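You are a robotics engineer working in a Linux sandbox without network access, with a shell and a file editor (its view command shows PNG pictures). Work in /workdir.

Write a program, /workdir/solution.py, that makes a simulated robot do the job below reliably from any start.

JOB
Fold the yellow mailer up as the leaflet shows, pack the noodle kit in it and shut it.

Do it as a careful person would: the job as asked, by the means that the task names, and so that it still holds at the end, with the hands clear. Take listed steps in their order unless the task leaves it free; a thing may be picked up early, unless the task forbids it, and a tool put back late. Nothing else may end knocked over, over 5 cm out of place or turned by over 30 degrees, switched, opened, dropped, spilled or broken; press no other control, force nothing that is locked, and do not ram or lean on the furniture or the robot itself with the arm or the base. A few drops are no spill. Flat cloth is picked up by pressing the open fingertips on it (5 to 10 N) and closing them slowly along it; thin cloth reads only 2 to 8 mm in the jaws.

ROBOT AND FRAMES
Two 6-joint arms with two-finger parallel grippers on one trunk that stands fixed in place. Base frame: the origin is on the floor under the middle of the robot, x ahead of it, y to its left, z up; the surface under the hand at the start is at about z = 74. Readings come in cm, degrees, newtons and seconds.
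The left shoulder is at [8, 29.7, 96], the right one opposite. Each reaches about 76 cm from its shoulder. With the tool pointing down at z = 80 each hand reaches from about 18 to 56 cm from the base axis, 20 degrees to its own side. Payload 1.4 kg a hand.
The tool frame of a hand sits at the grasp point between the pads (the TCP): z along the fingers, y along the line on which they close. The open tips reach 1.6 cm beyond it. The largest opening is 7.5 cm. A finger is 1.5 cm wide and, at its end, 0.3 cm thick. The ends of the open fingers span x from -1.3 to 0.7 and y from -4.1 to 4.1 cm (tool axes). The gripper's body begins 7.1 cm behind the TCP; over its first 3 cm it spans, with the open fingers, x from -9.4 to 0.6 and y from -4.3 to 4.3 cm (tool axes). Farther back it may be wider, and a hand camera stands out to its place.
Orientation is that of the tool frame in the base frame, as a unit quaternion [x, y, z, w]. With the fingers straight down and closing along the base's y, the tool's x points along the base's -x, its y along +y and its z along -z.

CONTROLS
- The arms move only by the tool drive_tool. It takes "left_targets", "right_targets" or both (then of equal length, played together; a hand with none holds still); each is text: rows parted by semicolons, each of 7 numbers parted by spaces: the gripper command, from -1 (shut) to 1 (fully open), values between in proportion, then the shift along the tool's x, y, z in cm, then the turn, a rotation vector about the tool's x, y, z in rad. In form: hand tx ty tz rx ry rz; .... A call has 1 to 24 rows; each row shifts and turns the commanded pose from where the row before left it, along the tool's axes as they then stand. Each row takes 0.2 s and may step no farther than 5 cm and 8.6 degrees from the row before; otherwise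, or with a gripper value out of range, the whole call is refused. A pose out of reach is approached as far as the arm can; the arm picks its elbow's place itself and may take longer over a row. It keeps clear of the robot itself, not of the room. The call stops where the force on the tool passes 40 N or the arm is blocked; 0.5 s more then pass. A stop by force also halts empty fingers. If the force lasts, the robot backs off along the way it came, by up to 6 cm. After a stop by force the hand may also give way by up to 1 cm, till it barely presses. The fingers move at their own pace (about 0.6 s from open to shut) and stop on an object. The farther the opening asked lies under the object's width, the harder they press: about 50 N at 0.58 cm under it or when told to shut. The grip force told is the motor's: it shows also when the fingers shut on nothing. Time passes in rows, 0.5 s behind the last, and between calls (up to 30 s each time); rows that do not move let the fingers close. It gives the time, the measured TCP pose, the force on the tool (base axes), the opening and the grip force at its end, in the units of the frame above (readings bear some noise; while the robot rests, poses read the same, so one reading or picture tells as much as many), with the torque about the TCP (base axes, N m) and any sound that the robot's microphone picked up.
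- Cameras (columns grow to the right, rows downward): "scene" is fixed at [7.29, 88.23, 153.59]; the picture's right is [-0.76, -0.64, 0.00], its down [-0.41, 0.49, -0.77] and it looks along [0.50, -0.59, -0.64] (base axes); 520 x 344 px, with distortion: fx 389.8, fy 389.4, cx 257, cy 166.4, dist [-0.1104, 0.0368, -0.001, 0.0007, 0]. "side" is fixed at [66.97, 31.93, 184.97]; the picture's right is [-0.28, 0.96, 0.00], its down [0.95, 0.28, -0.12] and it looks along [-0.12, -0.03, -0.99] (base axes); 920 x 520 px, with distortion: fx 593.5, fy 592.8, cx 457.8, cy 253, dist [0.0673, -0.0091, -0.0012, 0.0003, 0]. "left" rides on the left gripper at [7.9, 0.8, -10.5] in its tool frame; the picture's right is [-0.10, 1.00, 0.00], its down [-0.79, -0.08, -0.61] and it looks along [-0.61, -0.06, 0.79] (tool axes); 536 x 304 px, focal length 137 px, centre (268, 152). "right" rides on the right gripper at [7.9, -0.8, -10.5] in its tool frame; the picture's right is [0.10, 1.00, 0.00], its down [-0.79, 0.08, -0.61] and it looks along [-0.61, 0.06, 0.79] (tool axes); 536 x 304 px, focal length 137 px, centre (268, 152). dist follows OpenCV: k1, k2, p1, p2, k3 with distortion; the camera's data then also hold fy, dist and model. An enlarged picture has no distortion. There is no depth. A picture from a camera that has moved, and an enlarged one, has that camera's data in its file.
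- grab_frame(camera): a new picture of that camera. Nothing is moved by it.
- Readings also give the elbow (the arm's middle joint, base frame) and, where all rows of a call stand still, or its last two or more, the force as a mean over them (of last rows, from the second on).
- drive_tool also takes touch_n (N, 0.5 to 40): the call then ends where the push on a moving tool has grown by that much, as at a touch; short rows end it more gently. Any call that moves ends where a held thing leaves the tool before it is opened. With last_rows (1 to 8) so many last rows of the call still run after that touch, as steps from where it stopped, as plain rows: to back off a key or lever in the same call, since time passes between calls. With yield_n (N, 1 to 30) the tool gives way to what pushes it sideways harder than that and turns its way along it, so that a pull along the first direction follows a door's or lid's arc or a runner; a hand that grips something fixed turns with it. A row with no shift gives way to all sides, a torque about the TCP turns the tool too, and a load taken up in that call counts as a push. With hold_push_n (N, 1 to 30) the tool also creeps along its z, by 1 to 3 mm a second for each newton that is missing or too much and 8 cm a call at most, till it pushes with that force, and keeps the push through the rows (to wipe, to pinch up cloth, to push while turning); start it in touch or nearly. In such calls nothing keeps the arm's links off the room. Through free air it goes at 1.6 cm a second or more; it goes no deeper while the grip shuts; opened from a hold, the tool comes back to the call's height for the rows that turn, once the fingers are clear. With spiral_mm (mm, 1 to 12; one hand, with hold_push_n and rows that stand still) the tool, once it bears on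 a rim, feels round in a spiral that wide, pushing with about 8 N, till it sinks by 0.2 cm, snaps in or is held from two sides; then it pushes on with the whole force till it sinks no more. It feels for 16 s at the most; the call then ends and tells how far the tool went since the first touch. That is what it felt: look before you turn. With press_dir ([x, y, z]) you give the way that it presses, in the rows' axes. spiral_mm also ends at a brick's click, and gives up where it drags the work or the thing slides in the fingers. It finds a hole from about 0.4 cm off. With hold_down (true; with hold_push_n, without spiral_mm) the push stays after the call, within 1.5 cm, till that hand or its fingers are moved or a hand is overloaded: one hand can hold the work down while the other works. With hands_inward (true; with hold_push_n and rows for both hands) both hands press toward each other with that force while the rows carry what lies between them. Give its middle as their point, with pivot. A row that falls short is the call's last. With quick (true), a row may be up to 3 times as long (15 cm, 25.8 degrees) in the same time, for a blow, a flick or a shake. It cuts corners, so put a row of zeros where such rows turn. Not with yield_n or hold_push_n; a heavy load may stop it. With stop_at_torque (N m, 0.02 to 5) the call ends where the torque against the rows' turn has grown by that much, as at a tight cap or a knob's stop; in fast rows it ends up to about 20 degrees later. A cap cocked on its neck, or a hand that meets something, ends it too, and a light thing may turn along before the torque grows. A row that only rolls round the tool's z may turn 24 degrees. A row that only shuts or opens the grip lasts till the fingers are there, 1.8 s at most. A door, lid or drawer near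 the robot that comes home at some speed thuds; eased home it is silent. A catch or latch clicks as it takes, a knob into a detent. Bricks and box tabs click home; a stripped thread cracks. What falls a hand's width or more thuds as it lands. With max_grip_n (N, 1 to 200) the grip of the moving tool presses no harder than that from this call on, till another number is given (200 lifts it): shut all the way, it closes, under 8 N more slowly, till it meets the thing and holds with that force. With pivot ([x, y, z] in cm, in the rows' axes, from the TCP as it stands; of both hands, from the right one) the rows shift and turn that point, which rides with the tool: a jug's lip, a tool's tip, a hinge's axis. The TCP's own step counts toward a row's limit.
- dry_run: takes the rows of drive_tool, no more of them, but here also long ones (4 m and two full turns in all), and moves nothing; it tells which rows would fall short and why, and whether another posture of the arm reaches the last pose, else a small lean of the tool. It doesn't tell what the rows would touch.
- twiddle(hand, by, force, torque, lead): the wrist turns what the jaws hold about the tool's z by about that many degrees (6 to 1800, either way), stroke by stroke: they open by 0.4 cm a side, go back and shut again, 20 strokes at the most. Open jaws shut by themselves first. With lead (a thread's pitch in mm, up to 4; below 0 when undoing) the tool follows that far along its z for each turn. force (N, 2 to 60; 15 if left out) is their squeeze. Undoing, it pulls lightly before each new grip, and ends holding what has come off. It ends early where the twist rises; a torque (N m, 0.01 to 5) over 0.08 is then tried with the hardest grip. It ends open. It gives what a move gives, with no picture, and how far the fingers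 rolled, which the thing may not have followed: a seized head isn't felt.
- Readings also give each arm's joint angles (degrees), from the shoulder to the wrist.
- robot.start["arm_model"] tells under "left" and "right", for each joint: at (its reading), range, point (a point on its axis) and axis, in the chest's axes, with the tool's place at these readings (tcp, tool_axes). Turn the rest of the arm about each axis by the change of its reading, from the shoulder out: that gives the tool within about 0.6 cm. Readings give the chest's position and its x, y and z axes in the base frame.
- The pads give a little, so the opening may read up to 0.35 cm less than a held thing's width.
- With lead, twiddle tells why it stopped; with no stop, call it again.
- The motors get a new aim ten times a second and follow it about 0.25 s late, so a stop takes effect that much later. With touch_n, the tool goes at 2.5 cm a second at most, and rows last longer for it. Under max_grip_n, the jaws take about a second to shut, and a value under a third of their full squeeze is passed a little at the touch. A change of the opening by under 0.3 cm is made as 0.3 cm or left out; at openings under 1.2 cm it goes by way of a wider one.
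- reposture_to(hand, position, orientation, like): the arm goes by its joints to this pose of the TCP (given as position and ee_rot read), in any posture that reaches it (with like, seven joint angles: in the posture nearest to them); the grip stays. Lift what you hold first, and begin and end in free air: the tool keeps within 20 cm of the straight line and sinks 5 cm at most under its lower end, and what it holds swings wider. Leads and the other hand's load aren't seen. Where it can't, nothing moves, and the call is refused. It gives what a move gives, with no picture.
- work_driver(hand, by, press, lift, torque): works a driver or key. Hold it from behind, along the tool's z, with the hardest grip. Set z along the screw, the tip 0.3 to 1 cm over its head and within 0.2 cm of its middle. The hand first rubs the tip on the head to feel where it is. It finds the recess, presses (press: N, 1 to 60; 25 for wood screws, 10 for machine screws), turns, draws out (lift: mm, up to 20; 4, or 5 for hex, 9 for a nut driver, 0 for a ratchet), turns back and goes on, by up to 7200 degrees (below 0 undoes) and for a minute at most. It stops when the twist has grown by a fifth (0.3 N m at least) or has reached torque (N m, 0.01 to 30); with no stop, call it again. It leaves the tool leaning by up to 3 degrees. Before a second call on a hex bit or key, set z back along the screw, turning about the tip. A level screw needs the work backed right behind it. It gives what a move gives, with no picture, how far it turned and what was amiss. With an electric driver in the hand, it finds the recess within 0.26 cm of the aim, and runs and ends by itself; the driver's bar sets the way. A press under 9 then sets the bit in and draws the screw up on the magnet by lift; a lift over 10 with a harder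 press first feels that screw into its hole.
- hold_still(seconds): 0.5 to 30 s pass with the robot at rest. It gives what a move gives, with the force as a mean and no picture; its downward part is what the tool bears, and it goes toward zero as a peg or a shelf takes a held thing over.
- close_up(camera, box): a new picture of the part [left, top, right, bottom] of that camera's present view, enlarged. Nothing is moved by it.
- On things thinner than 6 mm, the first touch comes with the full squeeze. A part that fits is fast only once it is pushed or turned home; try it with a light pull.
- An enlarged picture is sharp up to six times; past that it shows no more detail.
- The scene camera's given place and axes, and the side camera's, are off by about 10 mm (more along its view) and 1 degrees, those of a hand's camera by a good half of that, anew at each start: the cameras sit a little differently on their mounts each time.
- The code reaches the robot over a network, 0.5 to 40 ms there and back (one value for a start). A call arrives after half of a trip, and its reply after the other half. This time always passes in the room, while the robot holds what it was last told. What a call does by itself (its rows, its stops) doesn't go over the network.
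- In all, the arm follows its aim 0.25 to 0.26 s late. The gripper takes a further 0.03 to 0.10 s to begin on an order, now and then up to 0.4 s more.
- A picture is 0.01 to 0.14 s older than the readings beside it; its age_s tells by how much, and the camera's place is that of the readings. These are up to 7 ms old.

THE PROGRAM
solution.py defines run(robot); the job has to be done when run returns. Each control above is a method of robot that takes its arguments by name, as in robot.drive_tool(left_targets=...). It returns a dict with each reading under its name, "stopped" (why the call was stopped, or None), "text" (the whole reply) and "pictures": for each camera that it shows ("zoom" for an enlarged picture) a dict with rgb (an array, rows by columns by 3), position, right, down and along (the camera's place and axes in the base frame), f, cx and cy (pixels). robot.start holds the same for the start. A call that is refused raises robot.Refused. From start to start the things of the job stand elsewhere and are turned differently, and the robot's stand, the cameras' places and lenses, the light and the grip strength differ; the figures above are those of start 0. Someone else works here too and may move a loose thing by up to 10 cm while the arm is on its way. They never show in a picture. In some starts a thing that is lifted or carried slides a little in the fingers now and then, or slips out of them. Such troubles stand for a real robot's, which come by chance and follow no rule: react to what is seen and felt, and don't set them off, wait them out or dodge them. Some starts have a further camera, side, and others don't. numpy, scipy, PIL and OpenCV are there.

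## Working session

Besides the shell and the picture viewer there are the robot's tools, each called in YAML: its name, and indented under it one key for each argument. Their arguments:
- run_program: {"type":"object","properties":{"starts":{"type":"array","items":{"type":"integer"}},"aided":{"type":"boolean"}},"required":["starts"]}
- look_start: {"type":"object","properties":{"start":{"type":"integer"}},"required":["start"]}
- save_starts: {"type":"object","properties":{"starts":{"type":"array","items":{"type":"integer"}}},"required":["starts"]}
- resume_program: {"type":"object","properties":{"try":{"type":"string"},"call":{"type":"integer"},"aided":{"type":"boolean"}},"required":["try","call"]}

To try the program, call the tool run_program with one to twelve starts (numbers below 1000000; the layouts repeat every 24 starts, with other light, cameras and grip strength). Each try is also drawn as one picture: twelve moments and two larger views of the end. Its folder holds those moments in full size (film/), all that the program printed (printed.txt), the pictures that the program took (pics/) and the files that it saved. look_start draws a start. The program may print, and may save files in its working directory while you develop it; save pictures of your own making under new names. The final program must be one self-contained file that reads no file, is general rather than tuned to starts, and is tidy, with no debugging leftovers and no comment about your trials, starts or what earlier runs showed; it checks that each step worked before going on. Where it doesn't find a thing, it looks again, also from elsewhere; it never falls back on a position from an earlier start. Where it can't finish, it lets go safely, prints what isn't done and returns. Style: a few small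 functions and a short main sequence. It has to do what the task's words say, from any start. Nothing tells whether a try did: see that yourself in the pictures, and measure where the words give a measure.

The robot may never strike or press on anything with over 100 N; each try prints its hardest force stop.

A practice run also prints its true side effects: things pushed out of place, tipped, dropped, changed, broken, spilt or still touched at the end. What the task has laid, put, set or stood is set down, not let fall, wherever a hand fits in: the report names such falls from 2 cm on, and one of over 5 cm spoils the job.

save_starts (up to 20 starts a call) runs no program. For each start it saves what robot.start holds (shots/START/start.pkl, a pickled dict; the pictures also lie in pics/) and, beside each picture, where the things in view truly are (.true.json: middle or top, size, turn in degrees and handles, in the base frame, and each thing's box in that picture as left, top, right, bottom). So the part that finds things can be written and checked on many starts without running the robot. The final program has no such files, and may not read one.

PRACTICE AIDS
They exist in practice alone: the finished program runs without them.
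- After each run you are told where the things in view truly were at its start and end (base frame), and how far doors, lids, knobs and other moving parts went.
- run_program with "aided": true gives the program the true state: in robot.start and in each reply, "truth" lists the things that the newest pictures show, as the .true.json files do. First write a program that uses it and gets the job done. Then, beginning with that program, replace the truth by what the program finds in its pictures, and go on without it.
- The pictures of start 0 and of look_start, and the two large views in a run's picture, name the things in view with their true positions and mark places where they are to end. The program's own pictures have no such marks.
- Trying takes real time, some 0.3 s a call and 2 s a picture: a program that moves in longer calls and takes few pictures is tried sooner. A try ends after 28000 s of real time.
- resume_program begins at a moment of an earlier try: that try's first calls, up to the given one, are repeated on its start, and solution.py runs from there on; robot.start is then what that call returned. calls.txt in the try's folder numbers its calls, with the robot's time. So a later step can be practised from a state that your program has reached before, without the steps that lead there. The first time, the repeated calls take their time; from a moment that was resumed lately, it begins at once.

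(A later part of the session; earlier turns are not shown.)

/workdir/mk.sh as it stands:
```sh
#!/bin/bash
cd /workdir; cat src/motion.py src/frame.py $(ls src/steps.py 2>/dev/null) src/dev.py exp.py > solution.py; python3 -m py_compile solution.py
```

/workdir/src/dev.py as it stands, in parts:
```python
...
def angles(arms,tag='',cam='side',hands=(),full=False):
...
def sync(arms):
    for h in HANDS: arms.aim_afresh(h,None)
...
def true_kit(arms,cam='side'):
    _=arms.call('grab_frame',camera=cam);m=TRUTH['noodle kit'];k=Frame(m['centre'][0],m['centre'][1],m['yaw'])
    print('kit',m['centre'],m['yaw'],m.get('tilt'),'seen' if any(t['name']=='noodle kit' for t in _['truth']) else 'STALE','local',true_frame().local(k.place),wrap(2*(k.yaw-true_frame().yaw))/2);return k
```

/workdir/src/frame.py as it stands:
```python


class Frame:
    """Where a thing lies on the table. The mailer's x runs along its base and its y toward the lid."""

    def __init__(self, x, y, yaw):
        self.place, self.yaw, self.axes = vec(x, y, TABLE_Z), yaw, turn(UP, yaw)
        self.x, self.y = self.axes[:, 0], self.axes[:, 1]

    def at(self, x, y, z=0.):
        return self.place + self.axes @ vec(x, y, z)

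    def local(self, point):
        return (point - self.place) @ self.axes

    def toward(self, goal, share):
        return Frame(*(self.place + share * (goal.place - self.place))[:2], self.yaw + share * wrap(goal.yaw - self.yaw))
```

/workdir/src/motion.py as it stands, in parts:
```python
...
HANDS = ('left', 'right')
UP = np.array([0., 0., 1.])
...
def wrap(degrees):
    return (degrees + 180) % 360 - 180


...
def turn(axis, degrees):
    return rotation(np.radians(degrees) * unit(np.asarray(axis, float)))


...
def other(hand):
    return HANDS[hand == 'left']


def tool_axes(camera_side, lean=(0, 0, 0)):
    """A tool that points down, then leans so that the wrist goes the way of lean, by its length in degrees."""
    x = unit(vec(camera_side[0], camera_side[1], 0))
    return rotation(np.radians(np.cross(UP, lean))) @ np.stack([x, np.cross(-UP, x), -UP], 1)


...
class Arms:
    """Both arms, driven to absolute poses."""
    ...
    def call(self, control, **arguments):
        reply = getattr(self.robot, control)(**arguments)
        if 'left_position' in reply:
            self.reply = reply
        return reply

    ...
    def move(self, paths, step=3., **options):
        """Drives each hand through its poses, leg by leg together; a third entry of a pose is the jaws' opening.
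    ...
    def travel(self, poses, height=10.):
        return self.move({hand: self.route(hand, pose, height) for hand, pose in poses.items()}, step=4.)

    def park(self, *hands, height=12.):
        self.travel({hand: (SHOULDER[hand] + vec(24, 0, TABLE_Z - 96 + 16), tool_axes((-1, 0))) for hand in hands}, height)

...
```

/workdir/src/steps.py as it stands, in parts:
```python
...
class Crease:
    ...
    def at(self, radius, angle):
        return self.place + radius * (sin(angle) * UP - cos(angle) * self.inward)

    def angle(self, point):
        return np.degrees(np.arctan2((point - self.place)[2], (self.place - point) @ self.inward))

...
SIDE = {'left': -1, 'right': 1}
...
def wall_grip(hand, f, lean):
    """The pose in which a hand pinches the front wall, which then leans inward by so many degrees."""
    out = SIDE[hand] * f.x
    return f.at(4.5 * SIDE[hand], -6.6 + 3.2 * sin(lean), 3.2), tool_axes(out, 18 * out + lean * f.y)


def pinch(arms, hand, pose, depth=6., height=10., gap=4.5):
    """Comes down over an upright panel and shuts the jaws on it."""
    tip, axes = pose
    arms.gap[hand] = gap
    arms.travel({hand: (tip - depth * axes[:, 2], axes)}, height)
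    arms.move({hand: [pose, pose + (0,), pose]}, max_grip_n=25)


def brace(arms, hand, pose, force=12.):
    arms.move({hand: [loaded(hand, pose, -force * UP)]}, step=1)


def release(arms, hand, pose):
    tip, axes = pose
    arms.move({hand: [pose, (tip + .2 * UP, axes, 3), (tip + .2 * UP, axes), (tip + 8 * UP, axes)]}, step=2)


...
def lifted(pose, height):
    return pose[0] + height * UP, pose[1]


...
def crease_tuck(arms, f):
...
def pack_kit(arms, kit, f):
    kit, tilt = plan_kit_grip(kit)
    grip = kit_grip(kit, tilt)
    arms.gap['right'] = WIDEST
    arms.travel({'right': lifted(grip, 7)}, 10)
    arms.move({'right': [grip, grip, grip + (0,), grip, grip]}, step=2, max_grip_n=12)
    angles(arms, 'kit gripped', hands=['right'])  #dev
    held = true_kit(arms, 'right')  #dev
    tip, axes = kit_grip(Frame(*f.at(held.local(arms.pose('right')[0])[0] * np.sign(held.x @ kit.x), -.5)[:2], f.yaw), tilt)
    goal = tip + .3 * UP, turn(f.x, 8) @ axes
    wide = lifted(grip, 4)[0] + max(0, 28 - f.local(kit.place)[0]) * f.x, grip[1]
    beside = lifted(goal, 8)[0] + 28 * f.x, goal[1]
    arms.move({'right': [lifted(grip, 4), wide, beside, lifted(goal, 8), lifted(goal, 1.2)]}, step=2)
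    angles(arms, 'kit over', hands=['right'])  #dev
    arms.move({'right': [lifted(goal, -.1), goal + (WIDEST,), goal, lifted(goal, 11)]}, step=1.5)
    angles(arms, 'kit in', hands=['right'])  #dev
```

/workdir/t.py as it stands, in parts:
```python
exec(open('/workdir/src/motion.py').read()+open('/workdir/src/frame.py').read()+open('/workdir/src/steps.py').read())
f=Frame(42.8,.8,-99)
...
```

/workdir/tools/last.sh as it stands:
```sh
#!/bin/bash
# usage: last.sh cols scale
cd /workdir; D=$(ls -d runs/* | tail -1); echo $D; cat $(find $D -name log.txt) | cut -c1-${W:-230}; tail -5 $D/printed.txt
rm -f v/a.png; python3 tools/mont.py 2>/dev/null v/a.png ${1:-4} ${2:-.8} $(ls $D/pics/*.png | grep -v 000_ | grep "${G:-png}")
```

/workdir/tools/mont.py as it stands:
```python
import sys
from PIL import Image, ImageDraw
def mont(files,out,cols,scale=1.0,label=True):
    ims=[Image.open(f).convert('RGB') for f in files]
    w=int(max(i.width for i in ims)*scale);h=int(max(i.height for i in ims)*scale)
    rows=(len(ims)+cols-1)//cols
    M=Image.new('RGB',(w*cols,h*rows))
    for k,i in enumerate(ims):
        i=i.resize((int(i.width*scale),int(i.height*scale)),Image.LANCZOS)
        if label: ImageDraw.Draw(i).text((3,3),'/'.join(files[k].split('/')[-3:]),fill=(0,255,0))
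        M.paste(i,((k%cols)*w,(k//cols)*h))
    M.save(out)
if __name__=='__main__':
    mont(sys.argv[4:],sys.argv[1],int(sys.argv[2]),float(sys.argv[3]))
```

```bash
cd /workdir; python3 - <<'E'
s=open('src/steps.py').read()
s=s.replace("""    angles(arms, 'kit over', hands=['right'])  #dev
""","""    angles(arms, 'kit over', hands=['right'])  #dev
    held = true_kit(arms, 'right')  #dev
    goal = goal[0] + (f.at(0, -.3) - held.place), turn(UP, wrap(2 * (f.yaw - held.yaw)) / 2) @ goal[1]
    arms.move({'right': [lifted(goal, 1.2)]}, step=1.5)
    held = true_kit(arms, 'right')  #dev
""")
open('src/steps.py','w').write(s)
E
./mk.sh; cat runs/084*/log.txt | cut -c1-170 | tail -32
```

```text
#24 wings free: M(43.3, 0.5, 74.1, -99.0, 0) L=1 LLW=56 RLW=55  | l tip(-14.1 -0.9 18.7) aim(-14.2 -1.0 18.8) F(1 1 0) w4.05 | r tip(13.6 -1.2 18.8) aim(13.7 -1.0 18.8) F
#26 x: M(43.3, 0.5, 74.1, -99.0, 0) BW=89 FW=90 LLW=56 LOW=90 LWT=82 RIW=93 RLW=55 ROW=90 RWT=87 
#29 tuck pinched: M(43.3, 0.5, 74.1, -100.0, 0) L=3 TF=5  | r tip(0.8 5.8 21.3) aim(0.9 6.2 21.3) F(1 -0 0) w0.13
#32 tuck over: M(43.1, 0.7, 74.1, -99.0, 0) BW=87 L=-23 TF=111  | r tip(1.7 10.0 19.7) aim(1.2 9.9 17.5) F(0 0 5) w0.13
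#34 tuck free: BW=90 L=-1 TF=66  | r tip(4.0 -0.8 22.6) aim(4.1 -0.9 22.3) F(-1 0 -0) w4.05
#35 x: M(43.1, 0.8, 74.1, -99.0, 0) BW=90 FW=90 LLW=56 LOW=90 LWT=82 RIW=93 RLW=55 ROW=90 RWT=87 TF=66 
  !slack left 5 0 [ 2. 59. 40. 88. 52. 19.]
#39 (3.5, 12, 0, 0):  | l tip(-11.1 5.4 19.0) aim(-11.1 5.5 18.9) F(-1 1 0) w7.25 | r tip(10.9 5.0 19.2) aim(10.9 5.5 18.9) F(1 -1 0) w7.25
#41 (3, 50, 0, 0):  | l tip(-9.6 3.8 18.8) aim(-9.6 3.9 18.9) F(-1 3 1) w7.25 | r tip(9.6 3.5 18.9) aim(9.4 3.9 18.9) F(-1 2 1) w7.25
#43 (2.6, 80, 0, 0.5): L=2 LLW=71 RLW=75 TF=69  | l tip(-8.1 3.6 18.4) aim(-8.1 3.6 18.4) F(-0 -2 -0) w7.16 | r tip(7.9 3.4 18.6) aim(7.9 3.6 18.4) F(1 -1 0) w7.25
#45 (2.6, 103, 0, 2): L=5 LLW=86 RLW=94 TF=92  | l tip(-7.3 3.4 17.0) aim(-7.2 3.6 16.9) F(-2 1 2) w7.17 | r tip(6.9 3.3 17.1) aim(6.8 3.6 16.9) F(3 -2 2) w7.26
#47 (2.6, 105, 10, 2): L=13 LLW=90 RLW=103 TF=101  | l tip(-7.0 1.9 16.4) aim(-7.0 2.0 16.3) F(-4 1 3) w7.17 | r tip(6.7 1.7 16.5) aim(6.8 2.0 16.3) F(3 1 3) w7.22
#49 (2.6, 105, 20, 1.8): L=22  | l tip(-7.0 0.3 15.7) aim(-7.0 0.5 15.6) F(-5 1 3) w7.17 | r tip(6.7 0.1 15.7) aim(6.8 0.5 15.6) F(3 0 4) w7.22
#51 (2.6, 105, 35, 1.8): M(43.5, 0.5, 74.1, -99.0, 0) L=34 LLW=92 RLW=97  | l tip(-7.0 -2.2 13.9) aim(-7.1 -2.0 13.8) F(-1 2 2) w7.17 | r tip(6.6 -2.3 13.9) aim(6.6 -2.0 
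#53 (2.4, 105, 48, 1.8): L=45  | l tip(-7.1 -3.5 12.2) aim(-7.1 -3.3 12.1) F(-1 0 0) w7.17 | r tip(6.6 -3.6 12.2) aim(6.7 -3.3 12.1) F(1 0 1) w7.21
#55 (2, 105, 58, 1.5): L=50 RLW=92 TF=98  | l tip(-7.1 -4.3 11.0) aim(-7.2 -4.1 11.0) F(-0 -0 1) w7.17 | r tip(6.8 -4.4 11.1) aim(6.8 -4.1 11.0) F(-0 -0 1) w7.21
#57 wings caught: M(43.7, 0.5, 74.1, -100.0, 0) L=23 LLW=81 RLW=80 TF=66  | l tip(-12.6 -7.5 14.0) aim(-12.6 -7.5 14.0) F(-1 0 -0) w7.15 | r tip(12.4 -7.3 14.0) aim(12.5 
#59 x: M(43.7, 0.5, 74.1, -100.0, 0) BW=91 FW=90 L=23 LLW=81 LOW=90 LWT=82 RIW=93 RLW=80 ROW=90 RWT=87 TF=66 
#62 (5, 20.5, 8, 7.5):  | r tip(1.0 1.0 20.5) aim(1.0 1.3 20.0) F(1 0 1) w7.49
#64 (4.3, 17.9, 6, 6.5): TF=87  | r tip(1.1 0.8 17.9) aim(1.0 1.1 17.6) F(2 -1 -0) w6.60
#66 (0.3, 14.8, 3, 4.7): M(43.4, 0.7, 74.1, -100.0, 0) L=26 LWT=88 TF=113  | r tip(0.8 -0.4 15.5) aim(1.1 -1.7 14.7) F(2 2 4) w4.64
#68 (-1.1, 12.4, 5, 4.7): L=44 LLW=88 LWT=94 RIW=85 RLW=88 RWT=95 TF=119  | r tip(0.5 -2.0 12.9) aim(1.1 -2.9 12.2) F(-1 1 2) w4.66
#70 (-1.7, 11.5, 18, 4.2): M(43.1, 0.7, 74.1, -100.0, 0) L=58 TF=125  | r tip(0.6 -2.9 11.2) aim(1.1 -3.1 10.9) F(0 0 3) w4.14
#72 (-2, 10.9, 29, 3.6): L=63 TF=134  | r tip(0.7 -3.0 10.5) aim(1.1 -2.9 10.0) F(-1 -1 4) w3.62
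#74 (-2.4, 10.1, 34, 3.6): TF=136  | r tip(0.7 -2.9 10.2) aim(1.1 -3.3 9.1) F(2 -2 6) w3.62
#76 (-2.7, 9.3, 39, 3.6): TF=141  | r tip(0.5 -2.7 9.7) aim(1.1 -3.5 8.2) F(3 -3 7) w3.64
#78 (-2.9, 8.5, 20, 6): TF=114  | r tip(0.2 -3.4 9.3) aim(1.1 -5.2 7.5) F(2 -2 10) w6.04
#80 (-3.1, 7.3, 8, 7.5): TF=106  | r tip(-0.1 -3.5 8.9) aim(1.1 -6.3 6.8) F(3 -0 16) w7.50
#82 (-3.2, 6.2, 0, 7.5):  | r tip(-0.0 -3.3 8.4) aim(1.1 -6.4 6.2) F(5 -3 24) w7.50
#84 (-3.2, 5.5, 0, 7.5): TF=108  | r tip(-0.1 -3.1 8.1) aim(1.1 -6.4 5.5) F(8 -4 32) w7.50
#88 x: M(39.6, -0.6, 74.1, -96.0, 0) BW=91 FW=90 L=48 LLW=88 LOW=90 LWT=94 RIW=85 RLW=88 ROW=90 RWT=95 TF=78 
#90 x: M(39.6, -0.6, 74.1, -96.0, 0) BW=91 FW=90 L=48 LLW=88 LOW=90 LWT=94 RIW=85 RLW=88 ROW=90 RWT=95 TF=78 
```

resume_program:
  try: "runs/079_start10"
  call: 372
  aided: true

```text
start 10: the program ran to its end; ended at 631 s after 95 calls; force stops 0; side effects: none; picture: runs/085_start10/film.png
truly, at the start (base frame, cm): yellow mailer middle [37.1, 2.7, 74.1], turned -106.0 degrees; noodle kit middle [67.0, -23.2, 75.9], turned 130.0 degrees; yellow mailer inside top [37.5, 2.6, 74.2], turned -106.0 degrees; yellow mailer right inner wall middle [31.6, -16.9, 74.1], turned to 0.0 degrees (shut 90.0, open 0.0); yellow mailer right wall top middle [32.5, -13.7, 74.1], turned to 0.0 degrees (shut 90.0, open 0.0); yellow mailer right back ear middle [42.7, -12.7, 74.1], turned to 0.0 degrees (shut 90.0, open 0.0); yellow mailer right outer wall middle [33.4, -10.5, 74.1], turned to 0.0 degrees (shut 90.0, open 0.0); yellow mailer left front ear middle [31.5, 18.1, 74.1], turned to -0.0 degrees (shut 90.0, open 0.0); yellow mailer front wall middle [27.8, 5.3, 74.1], turned to 0.0 degrees (shut 90.0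, open 0.0); yellow mailer left outer wall middle [40.8, 15.9, 74.1], turned to 0.0 degrees (shut 90.0, open 0.0); yellow mailer left wall top middle [41.7, 19.1, 74.1], turned to 0.0 degrees (shut 90.0, open 0.0); yellow mailer right lid wing middle [52.6, -14.3, 74.1], turned to 0.0 degrees (shut 90.0, open 0.0); yellow mailer left inner wall middle [42.6, 22.3, 74.1], turned to 0.0 degrees (shut 90.0, open 0.0); yellow mailer right front ear middle [24.3, -7.5, 74.1], turned to -0.0 degrees (shut 90.0, open 0.0); yellow mailer left back ear middle [49.9, 12.9, 74.1], turned to 0.0 degrees (shut 90.0, open 0.0); yellow mailer back wall middle [46.4, 0.1, 74.1], turned to -0.0 degrees (shut 90.0, open 0.0)
truly, at the end (base frame, cm): yellow mailer middle [43.7, -3.8, 74.1], turned -102.0 degrees; noodle kit middle [44.3, -4.1, 76.1], turned -101.0 degrees; yellow mailer inside top [44.1, -3.9, 74.2], turned -102.0 degrees; yellow mailer right lid wing middle [46.4, -15.9, 87.1], turned to 51.5 degrees (shut 90.0, open 0.0); yellow mailer right wall top middle [41.5, -13.9, 80.3], turned to 86.8 degrees (shut 90.0, open 0.0); yellow mailer right front ear middle [37.9, -13.2, 77.1], turned to 89.6 degrees (shut 90.0, open 0.0); yellow mailer right outer wall middle [41.5, -14.2, 77.2], turned to 89.6 degrees (shut 90.0, open 0.0); yellow mailer right inner wall middle [41.6, -13.7, 77.3], turned to 92.6 degrees (shut 90.0, open 0.0); yellow mailer left wall top middle [45.9, 6.3, 80.3], turned to 81.9 degrees (shut 90.0, open 0.0); yellow mailer tuck flap middle [48.7, -4.9, 94.9], turned to 55.8 degrees (shut 90.0, open 0.0); yellow mailer front wall middle [37.2, -2.4, 77.2], turned to 89.2 degrees (shut 90.0, open 0.0); yellow mailer left outer wall middle [46.0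, 6.6, 77.2], turned to 89.6 degrees (shut 90.0, open 0.0); yellow mailer left inner wall middle [45.9, 6.1, 77.3], turned to 97.3 degrees (shut 90.0, open 0.0); yellow mailer left lid wing middle [51.1, 6.0, 87.1], turned to 54.9 degrees (shut 90.0, open 0.0); yellow mailer lid middle [50.6, -5.3, 86.8], turned to -1.6 degrees (shut 90.0, open 0.0); yellow mailer left back ear middle [49.5, 5.5, 77.1], turned to 89.6 degrees (shut 90.0, open 0.0)
truly, parts that move: yellow mailer right inner wall turns from 90 (shut) to 0 (open) degrees: 0 at the start, 0 to 93 on the way, 92.6 at the end; yellow mailer right wall top turns from 90 (shut) to 0 (open) degrees: 0 at the start, 0 to 87.2 on the way, 86.8 at the end; yellow mailer right back ear turns from 90 (shut) to 0 (open) degrees: 0 at the start, 0 to 0 on the way, 0 at the end; yellow mailer right outer wall turns from 90 (shut) to 0 (open) degrees: 0 at the start, 0 to 89.6 on the way, 89.6 at the end; yellow mailer left front ear turns from 90 (shut) to 0 (open) degrees: -0 at the start, -0 to -0 on the way, -0 at the end; yellow mailer front wall turns from 90 (shut) to 0 (open) degrees: 0 at the start, 0 to 90.7 on the way, 89.2 at the end; yellow mailer left outer wall turns from 90 (shut) to 0 (open) degrees: 0 at the start, 0 to 89.6 on the way, 89.6 at the end; yellow mailer left wall top turns from 90 (shut) to 0 (open) degrees: 0 at the start, 0 to 82 on the way, 81.9 at the end
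```

```bash
cd /workdir; W=150 G=zoom tools/last.sh 1 1
```

```text
runs/085_start10
#1 start: M(42.4, 0.8, 74.1, -99.0, 0) BW=89 FW=91 L=-2 LIW=97 LLW=4 LOW=90 LWT=82 RIW=93 ROW=90 RWT=87  | l tip(-27.0 -16.8 15.9) aim(-27.0 -16.8 15.
kit [51.5, -25.2, 75.9] 150.0 0 seen local [24.26 13.06  0.  ] 69.0
#7 kit gripped:  | r tip(24.2 13.1 1.2) aim(24.3 13.1 1.3) F(0 -1 -0) w5.65
kit [51.4, -25.3, 75.9] 150.0 0 seen local [24.37 12.97  0.  ] 69.0
#11 kit over:  | r tip(0.1 -0.5 2.7) aim(-0.0 -0.5 2.8) F(-0 0 -1) w5.65
kit [41.7, -0.5, 77.2] -99.0 4 seen local [ 1.39 -0.49  0.  ] 0.0
kit [42.4, 0.6, 77.2] -99.0 4 seen local [0.2  0.03 0.  ] 0.0
#16 kit in:  | r tip(-1.3 -0.4 12.5) aim(-1.4 -0.3 12.6) F(0 -0 -0) w7.50
#18 x: M(42.4, 0.8, 74.1, -99.0, 0) BW=89 FW=89 LIW=97 LLW=4 LOW=90 LWT=82 RIW=93 ROW=90 RWT=87 
kit [42.4, 0.6, 76.1] -99.0 0 seen local [0.2  0.03 0.  ] 0.0
  !slack left 4 0 [-7. 50. 45. 88. 48. 94.]
#22 wings pinched: M(41.6, 0.8, 74.1, -98.0, 0) LLW=-2 RLW=3  | l tip(-12.9 7.1 14.8) aim(-13.0 7.3 14.8) F(-1 2 3) w0.14 | r tip(12.8 7.1 14.9) aim(1
#25 wings in: M(42.3, 0.7, 74.9, -100.0, 7) L=10 LLW=100 RLW=100  | l tip(-8.2 4.0 15.3) aim(-9.1 3.4 14.5) F(-1 -2 4) w0.16 | r tip(8.2 3.5 14.7) aim
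#27 wings free: M(42.6, 0.6, 74.1, -99.0, 0) L=1 LLW=55 RLW=56  | l tip(-14.1 -0.1 18.6) aim(-14.1 -0.1 18.8) F(0 1 -1) w4.05 | r tip(13.8 -0.2 18.9) 
#29 x: M(42.6, 0.6, 74.1, -99.0, 0) BW=89 FW=90 LIW=97 LLW=55 LOW=90 LWT=82 RIW=93 RLW=56 ROW=90 RWT=87 
#32 tuck pinched: M(42.7, 0.7, 74.1, -101.0, 0) TF=7  | r tip(0.9 6.1 21.3) aim(0.9 6.1 21.3) F(0 -1 1) w0.13
#35 tuck over: M(42.5, 0.8, 74.3, -99.0, 2) L=-22 TF=111  | r tip(1.7 10.1 19.7) aim(1.2 9.8 17.5) F(1 -0 5) w0.13
#37 tuck free: M(42.4, 1.0, 74.1, -99.0, 0) L=-2 TF=66  | r tip(4.1 -0.9 22.6) aim(4.2 -0.9 22.3) F(-2 0 -0) w4.04
#38 x: M(42.4, 1.0, 74.1, -99.0, 0) BW=90 FW=90 LIW=97 LLW=55 LOW=90 LWT=82 RIW=93 RLW=55 ROW=90 RWT=87 TF=66 
  !slack left 5 2 [ 3. 56. 45. 86. 52. 19.]
#42 (3.5, 12, 0, 0):  | l tip(-11.0 5.3 18.8) aim(-11.0 5.5 18.9) F(-1 2 1) w7.25 | r tip(11.1 5.1 19.1) aim(11.0 5.5 18.9) F(1 -1 -0) w7.24
#44 (3, 50, 0, 0): L=0 TF=68  | l tip(-9.4 3.7 18.8) aim(-9.5 3.9 18.9) F(-0 2 0) w7.25 | r tip(9.6 3.8 19.0) aim(9.5 3.9 18.9) F(1 1 -0) w7.24
#46 (2.6, 80, 0, 0.5): LLW=69 RLW=75 TF=72  | l tip(-8.3 3.6 18.4) aim(-8.1 3.6 18.4) F(-1 2 1) w7.25 | r tip(8.0 3.4 18.5) aim(7.9 3.6 18.4) F(1 1 0)
#48 (2.6, 103, 0, 2): L=4 LLW=86 RLW=95 TF=92  | l tip(-7.4 3.4 17.0) aim(-7.2 3.6 16.9) F(-1 0 1) w7.16 | r tip(7.0 3.4 17.2) aim(6.8 3.6 16.9) F(2 -
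#50 (2.6, 105, 10, 2): L=12 LLW=89 RLW=97 TF=103  | l tip(-7.2 1.8 16.3) aim(-7.1 2.0 16.3) F(-3 1 3) w7.17 | r tip(6.9 1.8 16.6) aim(6.7 2.0 16.3) F(
#52 (2.6, 105, 20, 1.8): L=20 RLW=99 TF=105  | l tip(-7.1 0.3 15.6) aim(-7.1 0.4 15.6) F(-2 1 3) w7.18 | r tip(6.7 0.1 15.7) aim(6.7 0.4 15.6) F(1 0 1
#54 (2.6, 105, 35, 1.8): LLW=91 RLW=95 TF=109  | l tip(-7.1 -1.7 13.7) aim(-7.1 -1.6 13.8) F(-1 1 -0) w7.16 | r tip(6.6 -1.8 14.0) aim(6.7 -1.6 13.8) 
#56 (2.4, 105, 48, 1.8): L=2 LLW=56 RLW=56 TF=66  | l tip(-7.1 -2.9 12.1) aim(-7.1 -2.8 12.1) F(0 2 -0) w7.16 | r tip(6.7 -3.0 12.2) aim(6.7 -2.8 12.1
#58 (2, 105, 58, 1.5):  | l tip(-7.2 -3.7 11.0) aim(-7.2 -3.6 11.0) F(-0 0 0) w7.16 | r tip(6.9 -3.7 11.0) aim(6.8 -3.6 11.0) F(-1 1 0) w6.95
#60 wings caught:  | l tip(-12.8 -6.7 13.9) aim(-12.7 -6.7 14.0) F(0 3 -1) w7.16 | r tip(12.3 -6.9 14.0) aim(12.3 -6.7 14.0) F(-2 1 -0) w6.95
#62 x: M(42.4, 0.8, 74.1, -99.0, 0) BW=91 FW=90 L=2 LIW=97 LLW=56 LOW=90 LWT=82 RIW=93 RLW=56 ROW=90 RWT=87 TF=66 
#65 (5, 20.5, 8, 7.5): M(43.4, 3.0, 74.1, -94.0, 0) TF=75  | r tip(3.4 0.2 20.4) aim(3.4 0.4 20.0) F(0 -2 2) w7.45
#67 (4.3, 17.9, 6, 6.5): L=6 TF=131  | r tip(3.4 0.3 18.2) aim(3.4 0.1 17.6) F(1 -3 4) w6.54
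#69 (0.3, 14.8, 3, 4.7): BW=89 L=1 TF=93  | r tip(3.2 -3.0 14.8) aim(3.1 -3.0 14.7) F(-1 -0 0) w4.72
#71 (-1.1, 12.4, 5, 4.7): TF=71  | r tip(3.0 -4.7 12.2) aim(3.0 -4.4 12.2) F(-1 2 -0) w4.73
#73 (-1.7, 11.5, 18, 4.2):  | r tip(2.8 -4.8 10.9) aim(2.9 -4.6 10.9) F(-1 -0 0) w4.12
#75 (-2, 10.9, 29, 3.6):  | r tip(3.0 -4.7 10.2) aim(2.9 -4.5 10.0) F(-0 1 0) w3.69
#77 (-2.4, 10.1, 34, 3.6):  | r tip(2.8 -5.0 9.3) aim(2.9 -4.8 9.1) F(-0 1 0) w3.69
#79 (-2.7, 9.3, 39, 3.6):  | r tip(2.7 -5.2 8.5) aim(2.9 -5.0 8.2) F(0 1 1) w3.69
#81 (-2.9, 8.5, 20, 6): M(41.2, 2.7, 74.1, -103.0, 0)  | r tip(2.6 -3.9 7.8) aim(3.0 -4.0 7.5) F(-0 1 2) w6.00
#83 (-3.1, 7.3, 8, 7.5): M(39.6, 2.4, 74.1, -108.0, 0)  | r tip(2.6 -3.2 7.1) aim(2.7 -3.4 6.8) F(1 -1 1) w7.46
#85 (-3.2, 6.2, 0, 7.5):  | r tip(2.6 -3.2 6.5) aim(2.7 -3.5 6.2) F(2 -0 1) w7.46
#87 (-3.2, 5.5, 0, 7.5): M(39.5, 2.4, 74.1, -109.0, 0)  | r tip(2.6 -3.2 5.9) aim(2.8 -3.4 5.5) F(-1 1 2) w7.45
#91 x: M(43.7, -3.8, 74.1, -102.0, 0) BW=89 FW=89 L=-2 LIW=97 LLW=55 LOW=90 LWT=82 RIW=93 RLW=52 ROW=90 RWT=87 TF=56 
#93 x: M(43.7, -3.8, 74.1, -102.0, 0) BW=89 FW=89 L=-2 LIW=97 LLW=55 LOW=90 LWT=82 RIW=93 RLW=52 ROW=90 RWT=87 TF=56 
```

```bash
cd /workdir; sed -n 395,403p runs/085_start10/calls.txt | cut -c1-120; cat >> src/steps.py <<'E'


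def press_wings(arms, f):
    """Each hand folds a wing nearly flat against the lid, so that it springs back to about a right angle."""
    def jaws(hand, x, behind, gap):
        out = SIDE[hand] * f.x
        return f.at(x * SIDE[hand], 6.6 + behind - gap / 2, 15), tool_axes(out, 50 * out), gap
    for row in [(16.5, 1.5, 4.8), (13, 1.2, 4.5), (11, .8, 4), (9.5, .5, 3.6), (8, .3, 3.3), (6.3, .2, 3.1), (6.3, .1, 2.2), (6.3, .1, 1.5)]:
        arms.move({hand: [jaws(hand, *row)] for hand in HANDS}, step=1)
        angles(arms, str(row), hands=HANDS)  #dev
    arms.move({hand: [jaws(hand, 6.3, .8, 4), jaws(hand, 14, .8, 4)] for hand in HANDS}, step=2)
    angles(arms, 'pressed', hands=HANDS)  #dev
E
cat > exp.py <<'E'
def main(robot):
    arms=Arms(robot);f=angles(arms,'start',hands=HANDS,full=True);sync(arms)
    S=lambda:angles(arms,'x',full=True)
    arms.move({h:[(f.at(18*SIDE[h],2,17),arms.aim[h][1])] for h in HANDS})
    press_wings(arms,f);arms.park('left',height=22);f=S()
    arms.call('grab_frame',camera='scene')
    arms.call('hold_still',seconds=10);S()
    crease_tuck(arms,f);f=S()
    arms.call('grab_frame',camera='scene')
E
./mk.sh
```

```text
395 521.7 s drive_tool
396 525.2 s hold_still
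397 525.2 s grab_frame
398 529.0 s drive_tool
399 529.0 s grab_frame
400 532.6 s drive_tool
401 532.6 s grab_frame
402 536.4 s drive_tool
403 540.3 s drive_tool
```

resume_program:
  try: "runs/085_start10"
  call: 399
  aided: true

```text
start 10: the program ran to its end; ended at 586 s after 37 calls; force stops 0; side effects: none; picture: runs/086_start10/film.png
truly, at the start (base frame, cm): yellow mailer middle [37.1, 2.7, 74.1], turned -106.0 degrees; noodle kit middle [67.0, -23.2, 75.9], turned 130.0 degrees; yellow mailer inside top [37.5, 2.6, 74.2], turned -106.0 degrees; yellow mailer right inner wall middle [31.6, -16.9, 74.1], turned to 0.0 degrees (shut 90.0, open 0.0); yellow mailer right wall top middle [32.5, -13.7, 74.1], turned to 0.0 degrees (shut 90.0, open 0.0); yellow mailer right back ear middle [42.7, -12.7, 74.1], turned to 0.0 degrees (shut 90.0, open 0.0); yellow mailer right outer wall middle [33.4, -10.5, 74.1], turned to 0.0 degrees (shut 90.0, open 0.0); yellow mailer left front ear middle [31.5, 18.1, 74.1], turned to -0.0 degrees (shut 90.0, open 0.0); yellow mailer front wall middle [27.8, 5.3, 74.1], turned to 0.0 degrees (shut 90.0, open 0.0); yellow mailer left outer wall middle [40.8, 15.9, 74.1], turned to 0.0 degrees (shut 90.0, open 0.0); yellow mailer left wall top middle [41.7, 19.1, 74.1], turned to 0.0 degrees (shut 90.0, open 0.0); yellow mailer right lid wing middle [52.6, -14.3, 74.1], turned to 0.0 degrees (shut 90.0, open 0.0); yellow mailer left inner wall middle [42.6, 22.3, 74.1], turned to 0.0 degrees (shut 90.0, open 0.0); yellow mailer right front ear middle [24.3, -7.5, 74.1], turned to -0.0 degrees (shut 90.0, open 0.0); yellow mailer left back ear middle [49.9, 12.9, 74.1], turned to 0.0 degrees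 (shut 90.0, open 0.0); yellow mailer back wall middle [46.4, 0.1, 74.1], turned to -0.0 degrees (shut 90.0, open 0.0)
truly, at the end (base frame, cm): yellow mailer middle [39.2, -0.5, 74.1], turned -103.0 degrees; noodle kit middle [39.5, -0.9, 76.1], turned -104.0 degrees; yellow mailer inside top [39.6, -0.6, 74.2], turned -103.0 degrees; yellow mailer tuck flap middle [43.6, -1.6, 94.5], turned to 67.3 degrees (shut 90.0, open 0.0); yellow mailer right lid wing middle [41.4, -12.4, 87.1], turned to 55.2 degrees (shut 90.0, open 0.0); yellow mailer lid middle [45.8, -2.1, 86.8], turned to -3.5 degrees (shut 90.0, open 0.0); yellow mailer right wall top middle [36.8, -10.6, 80.3], turned to 86.9 degrees (shut 90.0, open 0.0); yellow mailer right inner wall middle [36.8, -10.3, 77.3], turned to 92.7 degrees (shut 90.0, open 0.0); yellow mailer right outer wall middle [36.7, -10.8, 77.2], turned to 89.6 degrees (shut 90.0, open 0.0); yellow mailer left lid wing middle [46.5, 9.1, 87.1], turned to 55.1 degrees (shut 90.0, open 0.0); yellow mailer front wall middle [32.7, 1.0, 77.2], turned to 89.5 degrees (shut 90.0, open 0.0); yellow mailer back wall middle [45.5, -2.0, 77.2], turned to 90.7 degrees (shut 90.0, open 0.0); yellow mailer left wall top middle [41.6, 9.6, 80.3], turned to 82.0 degrees (shut 90.0, open 0.0); yellow mailer left inner wall middle [41.5, 9.3, 77.3], turned to 97.3 degrees (shut 90.0, open 0.0); yellow mailer left outer wall middle [41.6, 9.8, 77.2], turned to 89.6 degrees (shut 90.0, open 0.0); yellow mailer left front ear middle [38.0, 10.4, 77.1], turned to 89.6 degrees (shut 90.0, open 0.0)
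truly, parts that move: yellow mailer right inner wall turns from 90 (shut) to 0 (open) degrees: 0 at the start, 0 to 93 on the way, 92.7 at the end; yellow mailer right wall top turns from 90 (shut) to 0 (open) degrees: 0 at the start, 0 to 87.2 on the way, 86.9 at the end; yellow mailer right back ear turns from 90 (shut) to 0 (open) degrees: 0 at the start, 0 to 0 on the way, 0 at the end; yellow mailer right outer wall turns from 90 (shut) to 0 (open) degrees: 0 at the start, 0 to 89.6 on the way, 89.6 at the end; yellow mailer left front ear turns from 90 (shut) to 0 (open) degrees: -0 at the start, -0 to 89.6 on the way, 89.6 at the end; yellow mailer front wall turns from 90 (shut) to 0 (open) degrees: 0 at the start, 0 to 90.7 on the way, 89.5 at the end; yellow mailer left outer wall turns from 90 (shut) to 0 (open) degrees: 0 at the start, 0 to 89.6 on the way, 89.6 at the end; yellow mailer left wall top turns from 90 (shut) to 0 (open) degrees: 0 at the start, 0 to 82 on the way, 82 at the end
```

```bash
cd /workdir; W=180 G=scene tools/last.sh 2 1
```

```text
runs/086_start10
#1 start: M(42.6, 0.6, 74.1, -99.0, 0) BW=89 FW=90 LIW=97 LLW=55 LOW=90 LWT=82 RIW=93 RLW=56 ROW=90 RWT=87  | l tip(-14.1 -0.1 18.7) aim(-14.1 -0.1 18.7) F(1 2 -1) w4.05 | r tip(13
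#6 (16.5, 1.5, 4.8):  | l tip(-16.6 5.6 15.0) aim(-16.5 5.7 15.0) F(1 -2 0) w4.83 | r tip(16.5 5.7 14.9) aim(16.5 5.7 15.0) F(-0 -2 -0) w4.80
#8 (13, 1.2, 4.5):  | l tip(-13.1 5.4 14.8) aim(-13.0 5.6 15.0) F(0 -0 -1) w4.53 | r tip(13.0 5.5 15.0) aim(13.0 5.5 15.0) F(0 -1 -0) w4.50
#10 (11, 0.8, 4): L=3 LLW=68 RLW=64  | l tip(-11.0 5.4 14.7) aim(-11.0 5.4 15.0) F(-1 1 -1) w3.93 | r tip(11.2 5.5 15.1) aim(11.0 5.4 15.0) F(1 -0 0) w3.90
#12 (9.5, 0.5, 3.6): M(40.5, 0.8, 74.1, -99.0, 0) BW=91 L=6 LLW=57 RLW=56  | l tip(-9.8 7.5 14.8) aim(-9.6 7.4 15.0) F(-1 3 -0) w3.63 | r tip(9.6 7.5 15.0) aim(9.4 7.4 15.0) F(1 -1
#14 (8, 0.3, 3.3):  | l tip(-8.7 7.6 15.0) aim(-8.0 7.6 15.0) F(-10 2 3) w3.33 | r tip(8.9 7.8 14.7) aim(8.0 7.6 15.0) F(10 -2 1) w3.30
#16 (6.3, 0.2, 3.1): M(39.4, -0.8, 74.1, -103.0, 0)  | l tip(-9.1 7.6 14.9) aim(-8.7 7.6 15.0) F(-1 1 1) w3.02 | r tip(4.1 8.7 14.9) aim(3.8 8.5 15.0) F(0 -1 0) w3.00
#18 (6.3, 0.1, 2.2): L=2  | l tip(-9.1 8.0 15.0) aim(-8.9 7.9 15.0) F(0 -2 -0) w2.16 | r tip(3.7 9.0 15.1) aim(3.7 8.8 15.0) F(1 -0 -0) w2.20
#20 (6.3, 0.1, 1.5):  | l tip(-9.1 8.3 15.2) aim(-8.9 8.3 15.0) F(0 -2 -0) w1.66 | r tip(3.7 9.2 15.1) aim(3.7 9.2 15.0) F(1 -2 0) w1.46
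#22 pressed:  | l tip(-16.4 7.3 15.0) aim(-16.5 7.2 15.0) F(0 0 -0) w4.03 | r tip(11.3 9.3 14.8) aim(11.4 9.1 15.0) F(1 0 -0) w4.04
  !slack left 0 0 [-7. 49. 44. 88. 50. 94.]
#24 x: M(39.4, -0.9, 74.1, -103.0, 0) BW=91 FW=90 L=2 LIW=97 LLW=55 LOW=90 LWT=82 RIW=93 RLW=55 ROW=90 RWT=87 
#27 x: M(39.4, -0.9, 74.1, -103.0, 0) BW=91 FW=90 L=2 LIW=97 LLW=55 LOW=90 LWT=82 RIW=93 RLW=55 ROW=90 RWT=87 
#30 tuck pinched: M(39.5, -0.8, 74.1, -104.0, 0) L=-0 TF=8  | r tip(0.9 6.1 21.4) aim(1.0 6.1 21.3) F(2 -1 -1) w0.14
#33 tuck over: BW=87 L=-25 TF=113  | r tip(1.7 10.2 19.3) aim(1.1 9.9 17.5) F(2 1 6) w0.14
#35 tuck free: M(39.2, -0.5, 74.1, -103.0, 0) BW=91 L=-4 TF=67  | r tip(4.2 -1.0 21.9) aim(4.2 -0.9 22.3) F(-2 -0 -0) w3.96
#36 x: M(39.2, -0.5, 74.1, -103.0, 0) BW=91 FW=90 L=-4 LIW=97 LLW=55 LOW=90 LWT=82 RIW=93 RLW=55 ROW=90 RWT=87 TF=67 
```

```bash
cd /workdir; python3 - <<'E'
s=open('src/steps.py').read()
i=s.index('def press_wings')
s=s[:i]+'''def press_wing(arms, hand, f):
    """Folds a wing nearly flat against the lid, so that it springs back to about a right angle."""
    out = SIDE[hand] * f.x
    jaws = lambda x, behind, gap: (f.at(x * SIDE[hand], 6.6 + behind - gap / 2, 14.5), tool_axes(out, 52 * out), gap)
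    arms.gap[hand] = 5
    arms.travel({hand: jaws(17, 1.5, 5)}, 16)
    for row in [(13, 1.5, 5), (11, 1.2, 5), (9.5, .8, 4.7), (8, .5, 4), (6, .3, 3.2), (6, .1, 2.2), (6, .1, 1.5)]:
        arms.move({hand: [jaws(*row)]}, step=1)
        angles(arms, str(row), hands=[hand], cam=hand)  #dev
    arms.move({hand: [jaws(6, .8, 4), jaws(16, .8, 4)]}, step=2)
    angles(arms, 'pressed', hands=[hand], cam=hand)  #dev
'''
open('src/steps.py','w').write(s)
E
cat > exp.py <<'E'
def main(robot):
    arms=Arms(robot);f=angles(arms,'start',hands=HANDS,full=True);sync(arms)
    S=lambda:angles(arms,'x',full=True)
    arms.park(*HANDS,height=22)
    for hand in ('right','left'):
        g=wall_grip(other(hand),f,0);pinch(arms,other(hand),g,gap=3.5);brace(arms,other(hand),g);f=S()
        press_wing(arms,hand,f);arms.park(hand,height=18)
        release(arms,other(hand),g);arms.park(other(hand));f=S()
    arms.call('grab_frame',camera='scene')
    crease_tuck(arms,f);f=S()
    arms.call('grab_frame',camera='scene')
E
./mk.sh
```

```text
(no output)
```

resume_program:
  try: "runs/085_start10"
  call: 399
  aided: true

```text
start 10: the program ran to its end; ended at 582 s after 36 calls; force stops 0; side effects: kit front is still touched; picture: runs/087_start10/film.png
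truly, at the start (base frame, cm): yellow mailer middle [37.1, 2.7, 74.1], turned -106.0 degrees; noodle kit middle [67.0, -23.2, 75.9], turned 130.0 degrees; yellow mailer inside top [37.5, 2.6, 74.2], turned -106.0 degrees; yellow mailer right inner wall middle [31.6, -16.9, 74.1], turned to 0.0 degrees (shut 90.0, open 0.0); yellow mailer right wall top middle [32.5, -13.7, 74.1], turned to 0.0 degrees (shut 90.0, open 0.0); yellow mailer right back ear middle [42.7, -12.7, 74.1], turned to 0.0 degrees (shut 90.0, open 0.0); yellow mailer right outer wall middle [33.4, -10.5, 74.1], turned to 0.0 degrees (shut 90.0, open 0.0); yellow mailer left front ear middle [31.5, 18.1, 74.1], turned to -0.0 degrees (shut 90.0, open 0.0); yellow mailer front wall middle [27.8, 5.3, 74.1], turned to 0.0 degrees (shut 90.0, open 0.0); yellow mailer left outer wall middle [40.8, 15.9, 74.1], turned to 0.0 degrees (shut 90.0, open 0.0); yellow mailer left wall top middle [41.7, 19.1, 74.1], turned to 0.0 degrees (shut 90.0, open 0.0); yellow mailer right lid wing middle [52.6, -14.3, 74.1], turned to 0.0 degrees (shut 90.0, open 0.0); yellow mailer left inner wall middle [42.6, 22.3, 74.1], turned to 0.0 degrees (shut 90.0, open 0.0); yellow mailer right front ear middle [24.3, -7.5, 74.1], turned to -0.0 degrees (shut 90.0, open 0.0); yellow mailer left back ear middle [49.9, 12.9, 74.1], turned to 0.0 degrees (shut 90.0, open 0.0); yellow mailer back wall middle [46.4, 0.1, 74.1], turned to -0.0 degrees (shut 90.0, open 0.0)
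truly, at the end (base frame, cm): yellow mailer middle [43.9, 0.2, 74.1], turned -102.0 degrees; noodle kit middle [44.1, 0.2, 76.1], turned -102.0 degrees; yellow mailer inside top [44.3, 0.1, 74.2], turned -102.0 degrees; yellow mailer front wall middle [37.5, 1.5, 77.2], turned to 91.2 degrees (shut 90.0, open 0.0); yellow mailer right inner wall middle [41.8, -9.7, 77.3], turned to 92.6 degrees (shut 90.0, open 0.0); yellow mailer right wall top middle [41.8, -9.9, 80.3], turned to 86.7 degrees (shut 90.0, open 0.0); yellow mailer right outer wall middle [41.7, -10.2, 77.2], turned to 89.6 degrees (shut 90.0, open 0.0); yellow mailer left lid wing middle [50.4, 10.2, 87.0], turned to 55.2 degrees (shut 90.0, open 0.0); yellow mailer right lid wing middle [45.8, -10.5, 87.0], turned to 80.2 degrees (shut 90.0, open 0.0); yellow mailer back wall middle [50.3, -1.1, 77.2], turned to 90.7 degrees (shut 90.0, open 0.0); yellow mailer left wall top middle [45.9, 10.4, 80.3], turned to 82.0 degrees (shut 90.0, open 0.0); yellow mailer lid middle [50.1, -1.1, 86.8], turned to 0.5 degrees (shut 90.0, open 0.0); yellow mailer left inner wall middle [45.9, 10.1, 77.3], turned to 97.3 degrees (shut 90.0, open 0.0); yellow mailer left outer wall middle [46.0, 10.6, 77.2], turned to 89.6 degrees (shut 90.0, open 0.0); yellow mailer tuck flap middle [50.0, -1.0, 96.1], turned to -1.3 degrees (shut 90.0, open 0.0); leaflet middle [78.0, 49.6, 87.3], turned -91.0 degrees
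truly, parts that move: yellow mailer right inner wall turns from 90 (shut) to 0 (open) degrees: 0 at the start, 0 to 92.9 on the way, 92.6 at the end; yellow mailer right wall top turns from 90 (shut) to 0 (open) degrees: 0 at the start, 0 to 87.1 on the way, 86.7 at the end; yellow mailer right back ear turns from 90 (shut) to 0 (open) degrees: 0 at the start, 0 to 0 on the way, 0 at the end; yellow mailer right outer wall turns from 90 (shut) to 0 (open) degrees: 0 at the start, 0 to 89.6 on the way, 89.6 at the end; yellow mailer left front ear turns from 90 (shut) to 0 (open) degrees: -0 at the start, -0 to -0 on the way, -0 at the end; yellow mailer front wall turns from 90 (shut) to 0 (open) degrees: 0 at the start, 0 to 91.2 on the way, 91.2 at the end; yellow mailer left outer wall turns from 90 (shut) to 0 (open) degrees: 0 at the start, 0 to 89.6 on the way, 89.6 at the end; yellow mailer left wall top turns from 90 (shut) to 0 (open) degrees: 0 at the start, 0 to 82 on the way, 82 at the end
```

```bash
cd /workdir; W=180 G=scene tools/last.sh 2 1
```

```text
runs/087_start10
#1 start: M(42.6, 0.6, 74.1, -99.0, 0) BW=89 FW=90 LIW=97 LLW=55 LOW=90 LWT=82 RIW=93 RLW=56 ROW=90 RWT=87  | l tip(-14.1 -0.1 18.7) aim(-14.1 -0.1 18.7) F(1 2 -1) w4.05 | r tip(13
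#8 x: M(42.9, 0.5, 74.1, -100.0, 0) BW=89 FW=91 LIW=97 LLW=55 LOW=90 LWT=82 RIW=93 RLW=55 ROW=90 RWT=87 
#11 (13, 1.5, 5): M(42.9, 0.5, 74.1, -101.0, 0)  | r tip(12.9 5.5 14.6) aim(12.9 5.8 14.5) F(0 -1 -0) w5.00
#13 (11, 1.2, 5): RLW=72  | r tip(11.0 5.4 14.5) aim(10.9 5.5 14.5) F(1 -1 0) w5.00
#15 (9.5, 0.8, 4.7): RLW=92  | r tip(9.6 5.1 14.5) aim(9.4 5.2 14.5) F(1 -1 1) w4.70
#17 (8, 0.5, 4): RLW=110  | r tip(8.2 5.0 14.5) aim(7.9 5.2 14.5) F(1 0 0) w4.01
#19 (6, 0.3, 3.2): M(43.2, 0.6, 74.1, -99.0, 0) RLW=134  | r tip(6.7 4.9 14.4) aim(6.2 4.9 14.5) F(4 1 0) w3.23
#21 (6, 0.1, 2.2): BW=91 RLW=148 TF=-5  | r tip(6.8 5.5 14.4) aim(6.4 5.1 14.5) F(5 2 2) w2.05
#23 (6, 0.1, 1.5): L=-2 RLW=159 TF=-8  | r tip(6.7 6.0 14.4) aim(6.3 5.6 14.5) F(5 -1 -1) w1.35
#25 pressed: M(43.3, 0.7, 74.1, -98.0, 0) L=1 RLW=80 TF=-1  | r tip(16.6 4.5 14.5) aim(16.4 4.5 14.5) F(1 0 -0) w4.01
#29 x: M(43.3, 0.7, 74.1, -99.0, 0) BW=91 FW=91 LIW=97 LLW=55 LOW=90 LWT=82 RIW=93 RLW=80 ROW=90 RWT=87 
#33 x: M(43.9, 0.2, 74.1, -102.0, 0) BW=91 FW=91 LIW=97 LLW=55 LOW=90 LWT=82 RIW=93 RLW=80 ROW=90 RWT=87 
  !slack left 5 -6 [ -3.  64.  33.  94.  51. 104.]
  !#34  left hand out of reach, approached as far as the arm can: row 23 (row 23: joint 4 at its end (1 is at the shoulder); short by 2.1 cm and 6.0 degrees)
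#35 STOP: M(43.9, 0.2, 74.1, -102.0, 0) BW=91 FW=91 LIW=97 LLW=55 LOW=90 LWT=82 RIW=93 RLW=80 ROW=90 RWT=87  | l tip(-17.6 10.6 15.0) aim(-26.3 -19.8 16.0) F(-0 2 -1) w5.02 | r tip
TROUBLE stop
```

```bash
cd /workdir; cat >> src/steps.py <<'E'


HOME = Frame(40, 0, -90)


def take_hold(arms, hand, f, lean=0):
    """Pinches the front wall, slides the mailer to where both hands reach all of it, and bears down."""
    pinch(arms, hand, wall_grip(hand, f, lean), gap=3.5)
    arms.move({hand: [lifted(wall_grip(hand, f.toward(HOME, share), lean), .1) for share in (0, .5, 1)]}, step=1.5)
    grip = wall_grip(hand, HOME, lean)
    brace(arms, hand, grip)
    return grip
E
python3 - <<'E'
s=open('/workdir/src/steps.py').read()
s=s.replace("""    arms.move({hand: [jaws(6, .8, 4), jaws(16, .8, 4)]}, step=2)""","""    arms.call('hold_still', seconds=8)
    arms.move({hand: [jaws(6, .8, 4), jaws(16, .8, 4)]}, step=2)""")
open('/workdir/src/steps.py','w').write(s)
E
cat > exp.py <<'E'
def main(robot):
    arms=Arms(robot);f=angles(arms,'start',hands=HANDS,full=True);sync(arms)
    S=lambda:angles(arms,'x',full=True)
    arms.park(*HANDS,height=22)
    for hand in ('right','left'):
        g=take_hold(arms,other(hand),f);f=S()
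        press_wing(arms,hand,f);arms.park(hand,height=18)
        release(arms,other(hand),g);arms.park(other(hand));f=S()
    crease_tuck(arms,f);f=S()
    arms.park('right',height=24);f=S()
    arms.call('grab_frame',camera='scene')
E
./mk.sh
```

```text
(no output)
```

resume_program:
  try: "runs/085_start10"
  call: 399
  aided: true

```text
start 10: the program ran to its end; ended at 656 s after 70 calls; force stops 0; side effects: none; picture: runs/088_start10/film.png
truly, at the start (base frame, cm): yellow mailer middle [37.1, 2.7, 74.1], turned -106.0 degrees; noodle kit middle [67.0, -23.2, 75.9], turned 130.0 degrees; yellow mailer inside top [37.5, 2.6, 74.2], turned -106.0 degrees; yellow mailer right inner wall middle [31.6, -16.9, 74.1], turned to 0.0 degrees (shut 90.0, open 0.0); yellow mailer right wall top middle [32.5, -13.7, 74.1], turned to 0.0 degrees (shut 90.0, open 0.0); yellow mailer right back ear middle [42.7, -12.7, 74.1], turned to 0.0 degrees (shut 90.0, open 0.0); yellow mailer right outer wall middle [33.4, -10.5, 74.1], turned to 0.0 degrees (shut 90.0, open 0.0); yellow mailer left front ear middle [31.5, 18.1, 74.1], turned to -0.0 degrees (shut 90.0, open 0.0); yellow mailer front wall middle [27.8, 5.3, 74.1], turned to 0.0 degrees (shut 90.0, open 0.0); yellow mailer left outer wall middle [40.8, 15.9, 74.1], turned to 0.0 degrees (shut 90.0, open 0.0); yellow mailer left wall top middle [41.7, 19.1, 74.1], turned to 0.0 degrees (shut 90.0, open 0.0); yellow mailer right lid wing middle [52.6, -14.3, 74.1], turned to 0.0 degrees (shut 90.0, open 0.0); yellow mailer left inner wall middle [42.6, 22.3, 74.1], turned to 0.0 degrees (shut 90.0, open 0.0); yellow mailer right front ear middle [24.3, -7.5, 74.1], turned to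 -0.0 degrees (shut 90.0, open 0.0); yellow mailer left back ear middle [49.9, 12.9, 74.1], turned to 0.0 degrees (shut 90.0, open 0.0); yellow mailer back wall middle [46.4, 0.1, 74.1], turned to -0.0 degrees (shut 90.0, open 0.0)
truly, at the end (base frame, cm): yellow mailer middle [41.0, -0.2, 74.1], turned -95.0 degrees; noodle kit middle [41.2, -0.3, 76.1], turned -94.0 degrees; yellow mailer inside top [41.4, -0.2, 74.2], turned -95.0 degrees; yellow mailer right wall top middle [40.1, -10.5, 80.3], turned to 86.7 degrees (shut 90.0, open 0.0); yellow mailer right lid wing middle [44.2, -10.1, 87.0], turned to 94.7 degrees (shut 90.0, open 0.0); yellow mailer left wall top middle [41.9, 10.2, 80.3], turned to 81.9 degrees (shut 90.0, open 0.0); yellow mailer right outer wall middle [40.1, -10.7, 77.2], turned to 89.6 degrees (shut 90.0, open 0.0); yellow mailer right inner wall middle [40.1, -10.2, 77.3], turned to 92.6 degrees (shut 90.0, open 0.0); yellow mailer left lid wing middle [45.9, 9.0, 87.0], turned to 93.9 degrees (shut 90.0, open 0.0); yellow mailer left outer wall middle [41.9, 10.4, 77.2], turned to 89.6 degrees (shut 90.0, open 0.0); yellow mailer left inner wall middle [41.8, 9.9, 77.3], turned to 97.4 degrees (shut 90.0, open 0.0); yellow mailer tuck flap middle [44.7, -0.5, 94.4], turned to 65.6 degrees (shut 90.0, open 0.0); yellow mailer front wall middle [34.4, 0.4, 77.2], turned to 90.7 degrees (shut 90.0, open 0.0); yellow mailer lid middle [47.4, -0.7, 86.8], turned to 0.3 degrees (shut 90.0, open 0.0); yellow mailer back wall middle [47.5, -0.7, 77.2], turned to 90.6 degrees (shut 90.0, open 0.0)
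truly, parts that move: yellow mailer right inner wall turns from 90 (shut) to 0 (open) degrees: 0 at the start, 0 to 92.9 on the way, 92.6 at the end; yellow mailer right wall top turns from 90 (shut) to 0 (open) degrees: 0 at the start, 0 to 87.1 on the way, 86.7 at the end; yellow mailer right back ear turns from 90 (shut) to 0 (open) degrees: 0 at the start, 0 to 0 on the way, 0 at the end; yellow mailer right outer wall turns from 90 (shut) to 0 (open) degrees: 0 at the start, 0 to 89.6 on the way, 89.6 at the end; yellow mailer left front ear turns from 90 (shut) to 0 (open) degrees: -0 at the start, -0 to -0 on the way, -0 at the end; yellow mailer front wall turns from 90 (shut) to 0 (open) degrees: 0 at the start, 0 to 91.2 on the way, 90.7 at the end; yellow mailer left outer wall turns from 90 (shut) to 0 (open) degrees: 0 at the start, 0 to 89.6 on the way, 89.6 at the end; yellow mailer left wall top turns from 90 (shut) to 0 (open) degrees: 0 at the start, 0 to 82 on the way, 81.9 at the end
```

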